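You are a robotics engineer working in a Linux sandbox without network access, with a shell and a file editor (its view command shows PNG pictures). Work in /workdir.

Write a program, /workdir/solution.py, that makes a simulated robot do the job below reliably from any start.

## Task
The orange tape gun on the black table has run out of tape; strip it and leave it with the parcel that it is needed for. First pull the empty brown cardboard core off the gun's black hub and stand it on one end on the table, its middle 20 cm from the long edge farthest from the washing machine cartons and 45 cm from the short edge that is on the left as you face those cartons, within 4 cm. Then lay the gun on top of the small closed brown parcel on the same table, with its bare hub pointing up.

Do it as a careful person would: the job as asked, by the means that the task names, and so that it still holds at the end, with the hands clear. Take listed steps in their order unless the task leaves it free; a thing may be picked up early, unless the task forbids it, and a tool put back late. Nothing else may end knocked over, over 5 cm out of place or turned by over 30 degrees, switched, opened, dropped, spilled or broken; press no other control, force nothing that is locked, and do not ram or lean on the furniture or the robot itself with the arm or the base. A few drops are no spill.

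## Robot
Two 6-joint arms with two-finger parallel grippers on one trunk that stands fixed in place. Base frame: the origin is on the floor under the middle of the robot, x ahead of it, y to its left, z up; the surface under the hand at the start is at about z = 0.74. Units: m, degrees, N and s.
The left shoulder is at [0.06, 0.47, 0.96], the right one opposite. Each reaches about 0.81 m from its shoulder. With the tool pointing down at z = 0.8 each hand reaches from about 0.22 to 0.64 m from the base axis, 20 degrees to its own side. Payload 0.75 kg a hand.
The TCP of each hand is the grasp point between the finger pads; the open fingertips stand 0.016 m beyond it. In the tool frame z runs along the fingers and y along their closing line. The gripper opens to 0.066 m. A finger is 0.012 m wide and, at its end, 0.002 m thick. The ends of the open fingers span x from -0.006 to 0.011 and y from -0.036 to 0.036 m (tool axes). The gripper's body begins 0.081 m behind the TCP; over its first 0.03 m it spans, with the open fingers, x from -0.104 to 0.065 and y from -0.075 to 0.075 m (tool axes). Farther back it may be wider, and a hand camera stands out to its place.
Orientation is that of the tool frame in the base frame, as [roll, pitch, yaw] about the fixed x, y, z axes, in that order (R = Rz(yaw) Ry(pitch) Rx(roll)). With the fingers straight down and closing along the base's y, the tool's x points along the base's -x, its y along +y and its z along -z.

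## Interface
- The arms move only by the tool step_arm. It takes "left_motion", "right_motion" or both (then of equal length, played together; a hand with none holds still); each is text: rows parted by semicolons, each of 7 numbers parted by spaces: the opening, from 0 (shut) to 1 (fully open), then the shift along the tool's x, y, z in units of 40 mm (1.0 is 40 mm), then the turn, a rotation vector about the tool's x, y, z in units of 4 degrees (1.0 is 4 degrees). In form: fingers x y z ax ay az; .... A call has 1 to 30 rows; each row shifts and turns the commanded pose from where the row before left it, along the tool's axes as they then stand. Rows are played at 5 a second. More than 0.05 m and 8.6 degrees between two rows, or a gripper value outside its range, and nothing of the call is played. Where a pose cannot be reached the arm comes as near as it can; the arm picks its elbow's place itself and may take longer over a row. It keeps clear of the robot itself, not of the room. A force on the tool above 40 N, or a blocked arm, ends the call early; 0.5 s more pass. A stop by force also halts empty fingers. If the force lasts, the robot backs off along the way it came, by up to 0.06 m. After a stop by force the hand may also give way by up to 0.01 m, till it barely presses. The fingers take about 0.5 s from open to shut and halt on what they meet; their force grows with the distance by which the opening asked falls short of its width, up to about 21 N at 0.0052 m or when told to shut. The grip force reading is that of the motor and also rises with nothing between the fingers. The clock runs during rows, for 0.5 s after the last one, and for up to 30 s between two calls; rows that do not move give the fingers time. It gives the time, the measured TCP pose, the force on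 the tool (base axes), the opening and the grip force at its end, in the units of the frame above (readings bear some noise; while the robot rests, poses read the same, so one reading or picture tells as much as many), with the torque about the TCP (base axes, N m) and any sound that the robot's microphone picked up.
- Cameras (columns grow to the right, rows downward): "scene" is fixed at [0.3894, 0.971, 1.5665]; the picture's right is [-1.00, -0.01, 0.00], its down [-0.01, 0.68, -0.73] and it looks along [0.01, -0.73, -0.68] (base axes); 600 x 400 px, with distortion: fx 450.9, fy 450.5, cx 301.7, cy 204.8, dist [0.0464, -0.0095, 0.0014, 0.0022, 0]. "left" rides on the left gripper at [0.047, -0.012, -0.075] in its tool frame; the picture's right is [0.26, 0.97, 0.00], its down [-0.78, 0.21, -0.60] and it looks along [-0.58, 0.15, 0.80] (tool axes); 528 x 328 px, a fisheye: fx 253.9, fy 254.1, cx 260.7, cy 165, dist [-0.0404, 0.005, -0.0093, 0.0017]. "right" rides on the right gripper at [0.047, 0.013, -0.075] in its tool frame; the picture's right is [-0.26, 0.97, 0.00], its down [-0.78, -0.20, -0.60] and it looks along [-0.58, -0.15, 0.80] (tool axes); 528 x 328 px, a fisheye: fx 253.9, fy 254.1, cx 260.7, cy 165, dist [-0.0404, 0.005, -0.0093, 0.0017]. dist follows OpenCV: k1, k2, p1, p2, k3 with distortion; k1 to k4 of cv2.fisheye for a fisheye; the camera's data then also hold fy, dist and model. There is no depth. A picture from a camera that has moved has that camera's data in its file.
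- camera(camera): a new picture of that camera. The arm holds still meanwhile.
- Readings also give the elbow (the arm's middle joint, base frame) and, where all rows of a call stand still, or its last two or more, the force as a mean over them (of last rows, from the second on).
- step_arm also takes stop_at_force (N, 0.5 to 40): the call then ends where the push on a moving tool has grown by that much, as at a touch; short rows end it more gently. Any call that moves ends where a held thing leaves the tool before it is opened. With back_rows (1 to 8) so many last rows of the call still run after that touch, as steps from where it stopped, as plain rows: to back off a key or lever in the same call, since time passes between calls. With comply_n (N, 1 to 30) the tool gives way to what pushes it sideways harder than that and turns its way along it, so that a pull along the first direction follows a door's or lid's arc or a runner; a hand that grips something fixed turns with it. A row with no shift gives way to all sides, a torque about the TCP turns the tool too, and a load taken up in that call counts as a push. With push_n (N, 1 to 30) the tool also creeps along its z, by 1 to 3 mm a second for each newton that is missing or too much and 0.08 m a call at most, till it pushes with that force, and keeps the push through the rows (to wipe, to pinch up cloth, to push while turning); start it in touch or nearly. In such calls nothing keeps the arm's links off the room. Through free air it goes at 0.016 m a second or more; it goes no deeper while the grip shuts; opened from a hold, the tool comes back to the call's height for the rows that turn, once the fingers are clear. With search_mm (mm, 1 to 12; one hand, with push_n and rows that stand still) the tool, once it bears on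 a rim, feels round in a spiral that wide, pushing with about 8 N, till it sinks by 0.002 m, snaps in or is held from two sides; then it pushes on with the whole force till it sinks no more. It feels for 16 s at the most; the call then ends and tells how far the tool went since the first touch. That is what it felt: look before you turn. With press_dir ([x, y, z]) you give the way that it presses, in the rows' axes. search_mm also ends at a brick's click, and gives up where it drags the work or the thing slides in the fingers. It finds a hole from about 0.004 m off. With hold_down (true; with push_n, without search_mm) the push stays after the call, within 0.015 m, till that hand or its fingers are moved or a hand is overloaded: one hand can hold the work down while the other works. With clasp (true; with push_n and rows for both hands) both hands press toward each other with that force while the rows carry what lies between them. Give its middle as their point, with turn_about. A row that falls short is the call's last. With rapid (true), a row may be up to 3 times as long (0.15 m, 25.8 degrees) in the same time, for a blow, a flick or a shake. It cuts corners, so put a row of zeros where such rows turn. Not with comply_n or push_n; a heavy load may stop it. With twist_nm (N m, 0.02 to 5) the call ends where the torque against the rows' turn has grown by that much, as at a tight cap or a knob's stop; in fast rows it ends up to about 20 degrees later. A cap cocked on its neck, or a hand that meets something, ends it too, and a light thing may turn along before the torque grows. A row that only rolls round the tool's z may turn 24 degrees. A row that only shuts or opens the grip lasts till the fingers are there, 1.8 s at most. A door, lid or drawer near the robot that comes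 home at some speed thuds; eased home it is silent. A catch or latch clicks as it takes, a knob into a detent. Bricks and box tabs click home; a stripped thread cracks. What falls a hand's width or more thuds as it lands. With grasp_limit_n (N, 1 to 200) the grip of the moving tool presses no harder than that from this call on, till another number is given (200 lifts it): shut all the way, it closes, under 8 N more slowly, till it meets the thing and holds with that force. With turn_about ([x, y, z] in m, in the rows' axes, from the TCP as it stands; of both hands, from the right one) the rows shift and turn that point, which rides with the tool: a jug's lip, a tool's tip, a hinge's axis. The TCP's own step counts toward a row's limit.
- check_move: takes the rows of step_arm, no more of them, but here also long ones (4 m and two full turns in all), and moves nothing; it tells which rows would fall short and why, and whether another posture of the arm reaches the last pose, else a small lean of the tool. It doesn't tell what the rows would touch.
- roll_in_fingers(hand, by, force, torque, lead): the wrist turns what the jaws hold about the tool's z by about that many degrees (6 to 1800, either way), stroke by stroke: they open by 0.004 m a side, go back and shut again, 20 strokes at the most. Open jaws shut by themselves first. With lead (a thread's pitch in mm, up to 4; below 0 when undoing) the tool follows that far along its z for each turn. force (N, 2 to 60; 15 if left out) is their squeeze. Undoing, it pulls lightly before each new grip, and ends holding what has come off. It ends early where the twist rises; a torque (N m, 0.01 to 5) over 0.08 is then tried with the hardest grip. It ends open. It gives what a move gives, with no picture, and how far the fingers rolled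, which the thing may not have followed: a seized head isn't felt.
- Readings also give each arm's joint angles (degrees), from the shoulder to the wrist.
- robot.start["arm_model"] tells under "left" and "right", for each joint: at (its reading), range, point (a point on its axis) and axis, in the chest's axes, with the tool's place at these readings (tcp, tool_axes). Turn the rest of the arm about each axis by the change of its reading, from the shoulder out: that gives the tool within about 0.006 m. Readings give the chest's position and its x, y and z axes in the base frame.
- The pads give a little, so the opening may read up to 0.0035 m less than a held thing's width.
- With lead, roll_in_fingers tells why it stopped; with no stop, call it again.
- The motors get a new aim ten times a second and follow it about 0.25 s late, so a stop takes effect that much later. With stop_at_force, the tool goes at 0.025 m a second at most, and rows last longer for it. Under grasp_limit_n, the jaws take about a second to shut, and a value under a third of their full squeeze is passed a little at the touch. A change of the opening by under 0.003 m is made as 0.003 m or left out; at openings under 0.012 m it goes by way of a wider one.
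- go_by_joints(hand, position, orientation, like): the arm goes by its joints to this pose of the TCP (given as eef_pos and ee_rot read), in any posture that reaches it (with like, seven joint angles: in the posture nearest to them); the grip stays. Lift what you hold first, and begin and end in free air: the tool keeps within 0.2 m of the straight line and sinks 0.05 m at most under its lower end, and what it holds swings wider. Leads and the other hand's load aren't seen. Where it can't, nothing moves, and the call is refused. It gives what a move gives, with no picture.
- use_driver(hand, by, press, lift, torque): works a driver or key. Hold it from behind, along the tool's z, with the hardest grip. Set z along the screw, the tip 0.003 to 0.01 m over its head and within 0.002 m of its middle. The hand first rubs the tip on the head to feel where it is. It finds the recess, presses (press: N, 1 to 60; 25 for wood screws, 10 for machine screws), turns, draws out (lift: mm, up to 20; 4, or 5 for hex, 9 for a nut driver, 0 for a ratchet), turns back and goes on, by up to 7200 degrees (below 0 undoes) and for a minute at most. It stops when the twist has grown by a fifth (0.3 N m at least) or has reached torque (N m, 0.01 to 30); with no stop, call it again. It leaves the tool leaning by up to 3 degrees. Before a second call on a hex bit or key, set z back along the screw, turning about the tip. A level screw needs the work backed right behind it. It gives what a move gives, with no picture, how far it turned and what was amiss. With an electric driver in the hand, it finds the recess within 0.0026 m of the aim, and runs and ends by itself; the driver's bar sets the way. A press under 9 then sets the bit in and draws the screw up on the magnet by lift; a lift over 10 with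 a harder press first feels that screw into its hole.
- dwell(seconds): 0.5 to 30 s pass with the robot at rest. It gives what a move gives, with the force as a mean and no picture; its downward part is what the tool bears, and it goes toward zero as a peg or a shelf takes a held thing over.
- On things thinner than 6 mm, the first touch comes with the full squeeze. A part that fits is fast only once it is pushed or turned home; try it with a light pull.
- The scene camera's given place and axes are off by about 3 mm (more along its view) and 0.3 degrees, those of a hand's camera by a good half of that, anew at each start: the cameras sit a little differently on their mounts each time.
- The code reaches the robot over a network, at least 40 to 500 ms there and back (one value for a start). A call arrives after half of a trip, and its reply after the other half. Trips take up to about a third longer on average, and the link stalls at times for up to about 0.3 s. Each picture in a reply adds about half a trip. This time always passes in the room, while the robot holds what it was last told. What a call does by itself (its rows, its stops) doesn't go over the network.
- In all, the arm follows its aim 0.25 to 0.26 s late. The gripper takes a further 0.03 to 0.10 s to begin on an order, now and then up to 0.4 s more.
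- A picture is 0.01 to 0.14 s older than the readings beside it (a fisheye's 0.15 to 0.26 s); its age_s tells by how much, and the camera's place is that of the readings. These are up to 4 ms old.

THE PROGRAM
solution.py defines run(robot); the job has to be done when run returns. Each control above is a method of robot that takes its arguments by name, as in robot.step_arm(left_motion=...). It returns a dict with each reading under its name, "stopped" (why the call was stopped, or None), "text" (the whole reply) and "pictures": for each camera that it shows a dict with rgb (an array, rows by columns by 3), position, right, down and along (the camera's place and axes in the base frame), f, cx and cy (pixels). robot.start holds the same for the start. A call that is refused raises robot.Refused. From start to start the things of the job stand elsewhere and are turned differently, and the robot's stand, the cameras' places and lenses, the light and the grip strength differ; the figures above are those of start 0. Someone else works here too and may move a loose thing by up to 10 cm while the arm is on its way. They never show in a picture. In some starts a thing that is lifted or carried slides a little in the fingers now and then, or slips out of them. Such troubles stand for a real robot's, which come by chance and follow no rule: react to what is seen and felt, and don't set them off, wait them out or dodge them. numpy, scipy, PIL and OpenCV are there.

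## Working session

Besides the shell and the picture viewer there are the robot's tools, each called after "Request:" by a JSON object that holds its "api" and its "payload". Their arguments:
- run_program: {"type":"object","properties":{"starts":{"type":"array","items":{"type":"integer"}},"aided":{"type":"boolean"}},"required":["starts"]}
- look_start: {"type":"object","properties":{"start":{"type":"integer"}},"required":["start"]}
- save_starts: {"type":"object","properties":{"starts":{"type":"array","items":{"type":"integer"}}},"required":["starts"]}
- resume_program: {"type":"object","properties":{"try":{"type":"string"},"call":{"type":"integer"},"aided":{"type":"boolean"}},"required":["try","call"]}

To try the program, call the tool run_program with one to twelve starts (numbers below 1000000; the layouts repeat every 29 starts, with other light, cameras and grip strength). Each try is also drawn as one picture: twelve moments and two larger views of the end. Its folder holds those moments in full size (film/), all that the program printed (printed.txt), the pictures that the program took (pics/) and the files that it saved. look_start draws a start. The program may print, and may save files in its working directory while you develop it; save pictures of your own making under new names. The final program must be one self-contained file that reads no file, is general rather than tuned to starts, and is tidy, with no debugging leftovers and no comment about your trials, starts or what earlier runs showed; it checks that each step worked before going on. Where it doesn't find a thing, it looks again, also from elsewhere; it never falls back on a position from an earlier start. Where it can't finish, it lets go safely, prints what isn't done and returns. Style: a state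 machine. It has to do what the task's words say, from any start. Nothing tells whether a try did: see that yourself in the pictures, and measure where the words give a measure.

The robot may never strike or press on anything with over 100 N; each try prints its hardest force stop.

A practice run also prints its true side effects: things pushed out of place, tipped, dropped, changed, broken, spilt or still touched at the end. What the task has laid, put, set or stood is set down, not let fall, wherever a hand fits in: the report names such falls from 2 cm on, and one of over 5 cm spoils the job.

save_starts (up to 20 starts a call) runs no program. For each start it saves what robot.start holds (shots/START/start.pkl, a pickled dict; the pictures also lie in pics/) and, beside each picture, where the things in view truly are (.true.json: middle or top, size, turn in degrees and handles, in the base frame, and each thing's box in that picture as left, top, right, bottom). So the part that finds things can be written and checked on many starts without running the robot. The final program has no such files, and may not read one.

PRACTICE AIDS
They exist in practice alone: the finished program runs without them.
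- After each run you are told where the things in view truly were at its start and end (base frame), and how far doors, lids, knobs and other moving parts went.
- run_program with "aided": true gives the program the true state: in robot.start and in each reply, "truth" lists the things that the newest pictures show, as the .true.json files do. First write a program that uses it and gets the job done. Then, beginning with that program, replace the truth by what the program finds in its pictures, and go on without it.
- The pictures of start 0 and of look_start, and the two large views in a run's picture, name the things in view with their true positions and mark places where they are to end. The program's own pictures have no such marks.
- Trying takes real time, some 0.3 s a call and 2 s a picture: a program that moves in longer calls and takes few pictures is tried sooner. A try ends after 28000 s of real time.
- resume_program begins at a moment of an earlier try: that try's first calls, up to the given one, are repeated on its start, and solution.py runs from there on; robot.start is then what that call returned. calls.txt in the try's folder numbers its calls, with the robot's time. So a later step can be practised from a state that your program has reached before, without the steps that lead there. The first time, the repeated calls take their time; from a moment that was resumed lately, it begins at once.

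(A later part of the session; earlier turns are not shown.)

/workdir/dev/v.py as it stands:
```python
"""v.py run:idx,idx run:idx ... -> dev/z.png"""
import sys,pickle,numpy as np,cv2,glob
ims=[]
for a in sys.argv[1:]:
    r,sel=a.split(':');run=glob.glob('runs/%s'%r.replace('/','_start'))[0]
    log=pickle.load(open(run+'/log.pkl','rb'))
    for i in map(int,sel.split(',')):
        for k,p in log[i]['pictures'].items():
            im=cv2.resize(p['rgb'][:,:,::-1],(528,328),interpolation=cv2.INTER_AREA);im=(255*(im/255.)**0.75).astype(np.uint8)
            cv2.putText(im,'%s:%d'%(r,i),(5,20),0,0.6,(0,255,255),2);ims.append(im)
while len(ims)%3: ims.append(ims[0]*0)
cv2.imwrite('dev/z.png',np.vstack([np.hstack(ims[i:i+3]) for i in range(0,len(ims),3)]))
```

View /workdir/start0/pics/000_scene.png

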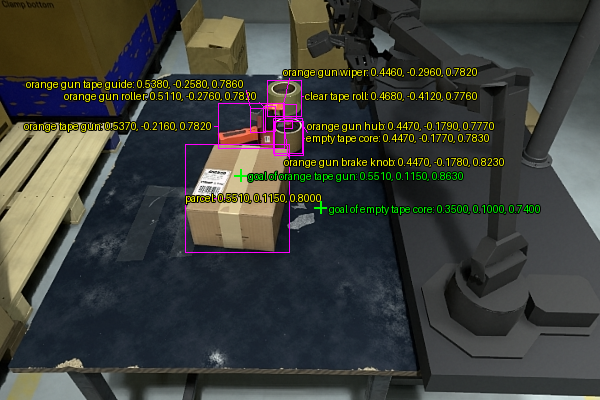

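```bash
cd /workdir; python3 dev/v.py 019/14:12,13,14,15,17,18,20,27,28; grep -n "STOP\|== \|pic" runs/019_start19/trace.txt | sed -n 20,70p | cut -c1-150
```

```text
68:== pull_core t100 call 39 shift [3.2 1.2 0.2]
78:== stand_core t114 call 49 shift [3.2 1.2 0.2]
81:   STOP 121.2 stopped in row 8 (left hand): the held thing left the tool; the commanded pose is now the measured one
83:== recover t121 call 51 shift [3.2 1.2 0.2]
84:== clear_hands t121 call 51 shift [3.2 1.2 0.2]
86:== survey t128 call 53 shift [3.2 1.2 0.2]
87:  pic 12 scene t140 ('core', [0.312, -0.056, 0.827], 71.0, 42) ('gun', [0.371, -0.091, 0.782], -88.0, 0) ('parcel', [0.706, 0.178, 0.8], 140.0, 0)
97:== search t140 call 56 shift [3.2 1.2 0.2]
98:  pic 13 left t146 ('core', [0.312, -0.056, 0.827], 71.0, 42) ('gun', [0.371, -0.091, 0.782], -88.0, 0) ('parcel', [0.706, 0.178, 0.8], 140.0, 0)
101:  pic 14 left t154 ('core', [0.312, -0.056, 0.827], 71.0, 42) ('gun', [0.371, -0.091, 0.782], -88.0, 0) ('parcel', [0.706, 0.178, 0.8], 140.0, 0)
104:  pic 15 left t159 ('core', [0.312, -0.056, 0.827], 71.0, 42) ('gun', [0.371, -0.091, 0.782], -88.0, 0) ('parcel', [0.706, 0.178, 0.8], 140.0, 0)
107:  pic 16 left t164 ('core', [0.312, -0.056, 0.827], 71.0, 42) ('gun', [0.371, -0.091, 0.782], -88.0, 0) ('parcel', [0.706, 0.178, 0.8], 140.0, 0)
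110:  pic 17 left t171 ('core', [0.312, -0.056, 0.827], 71.0, 42) ('gun', [0.371, -0.091, 0.782], -88.0, 0) ('parcel', [0.706, 0.178, 0.8], 140.0, 0)
113:  pic 18 right t177 ('core', [0.312, -0.056, 0.827], 71.0, 42) ('gun', [0.371, -0.091, 0.782], -88.0, 0) ('parcel', [0.706, 0.178, 0.8], 140.0, 0)
116:  pic 19 right t185 ('core', [0.312, -0.056, 0.827], 71.0, 42) ('gun', [0.371, -0.091, 0.782], -88.0, 0) ('parcel', [0.706, 0.178, 0.8], 140.0, 0)
119:  pic 20 right t190 ('core', [0.312, -0.056, 0.827], 71.0, 42) ('gun', [0.371, -0.091, 0.782], -88.0, 0) ('parcel', [0.706, 0.178, 0.8], 140.0, 0)
122:  pic 21 right t195 ('core', [0.312, -0.056, 0.827], 71.0, 42) ('gun', [0.371, -0.091, 0.782], -88.0, 0) ('parcel', [0.706, 0.178, 0.8], 140.0, 0)
125:  pic 22 right t203 ('core', [0.312, -0.056, 0.827], 71.0, 42) ('gun', [0.371, -0.091, 0.782], -88.0, 0) ('parcel', [0.706, 0.178, 0.8], 140.0, 0)
130:== recover t208 call 78 shift [3.2 1.2 0.2]
131:== clear_hands t208 call 78 shift [3.2 1.2 0.2]
132:== survey t208 call 78 shift [3.2 1.2 0.2]
133:  pic 23 scene t208 ('core', [0.312, -0.056, 0.827], 71.0, 42) ('gun', [0.371, -0.091, 0.782], -88.0, 0) ('parcel', [0.706, 0.178, 0.8], 140.0, 0)
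143:== search t208 call 79 shift [3.2 1.2 0.2]
144:  pic 24 left t214 ('core', [0.312, -0.056, 0.827], 71.0, 42) ('gun', [0.371, -0.091, 0.782], -88.0, 0) ('parcel', [0.706, 0.178, 0.8], 140.0, 0)
147:  pic 25 left t223 ('core', [0.312, -0.056, 0.827], 71.0, 42) ('gun', [0.371, -0.091, 0.782], -88.0, 0) ('parcel', [0.706, 0.178, 0.8], 140.0, 0)
150:  pic 26 left t227 ('core', [0.312, -0.056, 0.827], 71.0, 42) ('gun', [0.371, -0.091, 0.782], -88.0, 0) ('parcel', [0.706, 0.178, 0.8], 140.0, 0)
153:  pic 27 left t232 ('core', [0.312, -0.056, 0.827], 71.0, 42) ('gun', [0.371, -0.091, 0.782], -88.0, 0) ('parcel', [0.706, 0.178, 0.8], 140.0, 0)
156:  pic 28 left t239 ('core', [0.312, -0.056, 0.827], 71.0, 42) ('gun', [0.371, -0.091, 0.782], -88.0, 0) ('parcel', [0.706, 0.178, 0.8], 140.0, 0)
159:  pic 29 right t245 ('core', [0.312, -0.056, 0.827], 71.0, 42) ('gun', [0.371, -0.091, 0.782], -88.0, 0) ('parcel', [0.706, 0.178, 0.8], 140.0, 0)
162:  pic 30 right t254 ('core', [0.312, -0.056, 0.827], 71.0, 42) ('gun', [0.371, -0.091, 0.782], -88.0, 0) ('parcel', [0.706, 0.178, 0.8], 140.0, 0)
165:  pic 31 right t258 ('core', [0.312, -0.056, 0.827], 71.0, 42) ('gun', [0.371, -0.091, 0.782], -88.0, 0) ('parcel', [0.706, 0.178, 0.8], 140.0, 0)
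168:  pic 32 right t263 ('core', [0.312, -0.056, 0.827], 71.0, 42) ('gun', [0.371, -0.091, 0.782], -88.0, 0) ('parcel', [0.706, 0.178, 0.8], 140.0, 0)
171:  pic 33 right t270 ('core', [0.312, -0.056, 0.827], 71.0, 42) ('gun', [0.371, -0.091, 0.782], -88.0, 0) ('parcel', [0.706, 0.178, 0.8], 140.0, 0)
176:== recover t276 call 101 shift [3.2 1.2 0.2]
177:== clear_hands t276 call 101 shift [3.2 1.2 0.2]
178:== survey t276 call 101 shift [3.2 1.2 0.2]
179:  pic 34 scene t276 ('core', [0.312, -0.056, 0.827], 71.0, 42) ('gun', [0.371, -0.091, 0.782], -88.0, 0) ('parcel', [0.706, 0.178, 0.8], 140.0, 0)
189:== choose t276 call 102 shift [3.2 1.2 0.2]
191:== pick_core t276 call 102 shift [3.2 1.2 0.2]
193:  pic 35 left t293 ('core', [0.312, -0.056, 0.827], 71.0, 42) ('gun', [0.371, -0.091, 0.782], -88.0, 0) ('parcel', [0.706, 0.178, 0.8], 140.0, 0)
196:  pic 36 left t295 ('core', [0.312, -0.056, 0.827], 71.0, 42) ('gun', [0.371, -0.091, 0.782], -88.0, 0) ('parcel', [0.706, 0.178, 0.8], 140.0, 0)
200:== recover t295 call 107 shift [3.2 1.2 0.2]
201:== clear_hands t295 call 107 shift [3.2 1.2 0.2]
202:== survey t295 call 107 shift [3.2 1.2 0.2]
203:  pic 37 scene t302 ('core', [0.312, -0.056, 0.827], 71.0, 42) ('gun', [0.371, -0.091, 0.782], -88.0, 0) ('parcel', [0.706, 0.178, 0.8], 140.0, 0)
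213:== search t302 call 109 shift [3.2 1.2 0.2]
214:  pic 38 left t308 ('core', [0.312, -0.056, 0.827], 71.0, 42) ('gun', [0.371, -0.091, 0.782], -88.0, 0) ('parcel', [0.706, 0.178, 0.8], 140.0, 0)
217:  pic 39 left t316 ('core', [0.312, -0.056, 0.827], 71.0, 42) ('gun', [0.371, -0.091, 0.782], -88.0, 0) ('parcel', [0.706, 0.178, 0.8], 140.0, 0)
220:  pic 40 left t320 ('core', [0.312, -0.056, 0.827], 71.0, 42) ('gun', [0.371, -0.091, 0.782], -88.0, 0) ('parcel', [0.706, 0.178, 0.8], 140.0, 0)
223:  pic 41 left t325 ('core', [0.312, -0.056, 0.827], 71.0, 42) ('gun', [0.371, -0.091, 0.782], -88.0, 0) ('parcel', [0.706, 0.178, 0.8], 140.0, 0)
226:  pic 42 left t332 ('core', [0.312, -0.056, 0.827], 71.0, 42) ('gun', [0.371, -0.091, 0.782], -88.0, 0) ('parcel', [0.706, 0.178, 0.8], 140.0, 0)
```

View /workdir/dev/z.png

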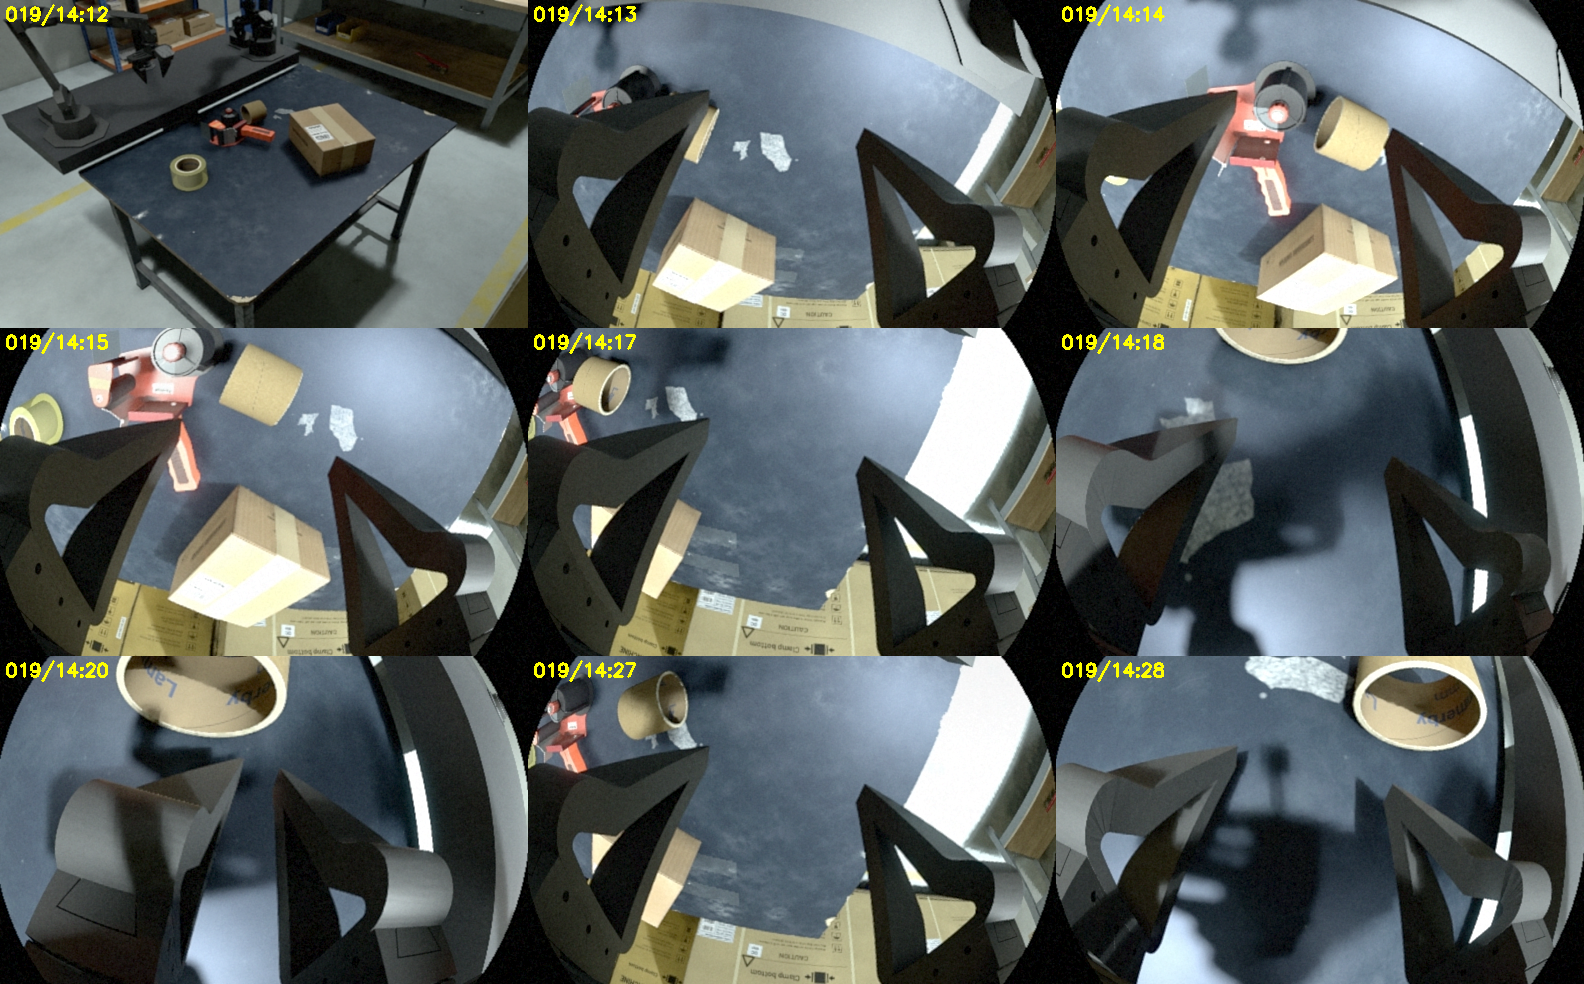

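```bash
cd /workdir; python3 dev/v.py 019/19:12,13,14,15,18,19,20,35,36; sed -n 60,90p runs/019_start19/trace.txt | cut -c1-170; grep -n "pull_core" -A14 runs/019_start10/trace.txt | cut -c1-170 | head -40;  grep -n "pull_core" -A22 runs/019_start5/trace.txt | cut -c1-170 | head -40
```

```text
  pic 10 left t90 ('core', [0.281, -0.054, 0.782], 62.0, 0) ('gun', [0.371, -0.09, 0.782], -88.0, 0) ('parcel', [0.706, 0.178, 0.8], 140.0, 0)
      locate gun [279.  -50.7 741.2] yaw -1 tilt 1.0 m0.81 s0.53 c0.50 ok
      locate gun* [272.2 -34.2 780.8] yaw -9 tilt 4.0 m0.34 s0.21 c0.35 BAD
  pic 11 left t94 ('core', [0.281, -0.054, 0.782], 62.0, 0) ('gun', [0.371, -0.09, 0.782], -88.0, 0) ('parcel', [0.706, 0.178, 0.8], 140.0, 0)
      track core [280.  -51.7 748.1] yaw -1 tilt 0.2 m0.99 s0.59 c0.00 ok
     lower left [ 1.3 -2.8  3.9] F [-7.5 18.1  8.1] q [-65.  44.  66.  -1.  70. -63.]
     set_opening left (0,) w 0.0033 [285.7 -14.9 830.1] F [-6.5 13.   9.4]
     hold left 0.0033 [285.7 -14.9 830.1] F [-6.5 13.   9.4]
== pull_core t100 call 39 shift [3.2 1.2 0.2]
     hold left 0.0032 [284.1 -12.6 835.2] F [ 3.2 -6.9 -8.3]
     hold left 0.0032 [284.9 -13.5 843.5] F [  0.6  -1.5 -10.8]
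     hold left 0.0033 [284.6 -13.8 858.5] F [  0.4   0.2 -10.3]
     hold left 0.0033 [285.3 -14.7 870.9] F [ -0.4  -0.1 -11.3]
     hold left 0.0033 [287.2 -16.2 892.4] F [-0.7 -0.2 -8.2]
     hold left 0.0032 [287.  -14.9 906. ] F [ 0.3 -0.2 -8.4]
     hold left 0.0032 [285.5 -14.9 919.1] F [ 1.  -0.7 -7.5]
     hold left 0.0032 [285.5 -15.3 930.7] F [ 0.2  0.1 -8. ]
     set_opening right (0,) w 0.0 [ 324.4 -154.5  844. ] F [-0.1 -3.4 20.1]
== stand_core t114 call 49 shift [3.2 1.2 0.2]
     plan_core_place 0.04
     plan_stand 0.03
   STOP 121.2 stopped in row 8 (left hand): the held thing left the tool; the commanded pose is now the measured one
   SETBACK stopped in row 8 (left hand): the held thing left the tool; the commanded pose is now the measured one
== recover t121 call 51 shift [3.2 1.2 0.2]
== clear_hands t121 call 51 shift [3.2 1.2 0.2]
     set_opening left (0.022,) w 0.0221 [301.5   1.2 962.5] F [ 4.5 -7.7  2.9]
== survey t128 call 53 shift [3.2 1.2 0.2]
  pic 12 scene t140 ('core', [0.312, -0.056, 0.827], 71.0, 42) ('gun', [0.371, -0.091, 0.782], -88.0, 0) ('parcel', [0.706, 0.178, 0.8], 140.0, 0)
      relocate parcel [706.8 174.3 740.2] yaw 141 tilt 0.0 m0.81 s0.72 c0.00 ok
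      locate roll [ 516.1 -463.7  740.2] yaw -0 tilt 0.0 m1.00 s1.00 c1.04 ok
      locate gun [545.7  86.9 860.2] yaw 37 tilt 0.0 m0.34 s0.25 c0.10 BAD
115:== pull_core t123 call 52 shift [ 5.4 -1.  -1.4]
116-     hold left 0.005 [291.3  25.4 840.1] F [ -0.7  -0.6 -11.9]
117-   STOP 125.5 stopped in row 1 (left hand): the held thing left the tool; the commanded pose is now the measured one
118-   SETBACK stopped in row 1 (left hand): the held thing left the tool; the commanded pose is now the measured one
119-== give_up t126 call 54 shift [ 5.4 -1.  -1.4]
120-== clear_hands t126 call 54 shift [ 5.4 -1.  -1.4]
121-     set_opening left (0.022,) w 0.022 [291.4  25.  843.1] F [ 1.4 -3.6  1. ]
122-     set_opening right (0.022,) w 0.0198 [361.2 -94.4 847.9] F [-7.2 -3.4 23.2]
123:SEQ survey choose pick_gun shift_gun! recover shift_gun! recover shift_gun! recover shift_gun! recover shift_gun! recover shift_gun! recover shift_gun! recover shift_
70:== pull_core t100 call 46 shift [ -7.3 -10.3  -0.2]
71-     hold left 0.0031 [304.   19.8 833.8] F [ -1.6   2.2 -11.2]
72-     hold left 0.0031 [304.5  19.2 844.2] F [  9.8 -17.2  -8.1]
73-     hold left 0.0031 [304.1  20.  858.5] F [  1.8   1.1 -11. ]
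74-     hold left 0.0031 [303.9  18.8 870.9] F [  2.5   0.2 -11.5]
75-     hold left 0.0031 [301.4  15.5 890.1] F [ 1.7 -0.1 -9.1]
76-     hold left 0.0031 [304.6  17.3 904.3] F [ 0.1 -0.5 -9.9]
77-     hold left 0.0031 [303.7  19.7 918.7] F [ 1.4 -2.  -9.1]
78-     hold left 0.0031 [304.2  18.2 930.6] F [ 0.6 -1.  -9. ]
79-     set_opening right (0,) w 0.0 [ 387.  -100.2  843.8] F [-3.  -4.8 20.3]
80-== stand_core t113 call 56 shift [ -7.3 -10.3  -0.2]
81-     plan_core_place 0.00
82-     plan_stand 0.02
83-   STOP 121.9 stopped in row 7 (left hand): the held thing left the tool; the commanded pose is now the measured one
84-   SETBACK stopped in row 7 (left hand): the held thing left the tool; the commanded pose is now the measured one
85-== recover t122 call 59 shift [ -7.3 -10.3  -0.2]
86-== clear_hands t122 call 59 shift [ -7.3 -10.3  -0.2]
87-     set_opening left (0.022,) w 0.022 [307.4 103.5 957.4] F [ 3.8 -6.2  3. ]
88-== survey t125 call 61 shift [ -7.3 -10.3  -0.2]
89-  pic 12 scene t129 ('core', [0.335, 0.096, 0.776], 69.0, 0) ('gun', [0.431, -0.033, 0.782], -85.0, 0) ('parcel', [0.726, 0.201, 0.8], -16.0, 0)
90-      relocate parcel [721.8 194.6 739.7] yaw 163 tilt 0.0 m0.94 s0.79 c0.00 ok
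91-      locate roll [ 461.8 -321.   739.8] yaw 0 tilt 0.0 m1.00 s1.00 c0.97 ok
92-      locate gun [934.7 130.3 859.8] yaw 175 tilt 0.0 m0.27 s0.23 c0.04 BAD
--
184:SEQ survey choose pick_gun shift_gun! recover shift_gun survey choose pin_gun pinch_core pull_core stand_core! recover clear_hands survey choose pick_core stand_core 
```

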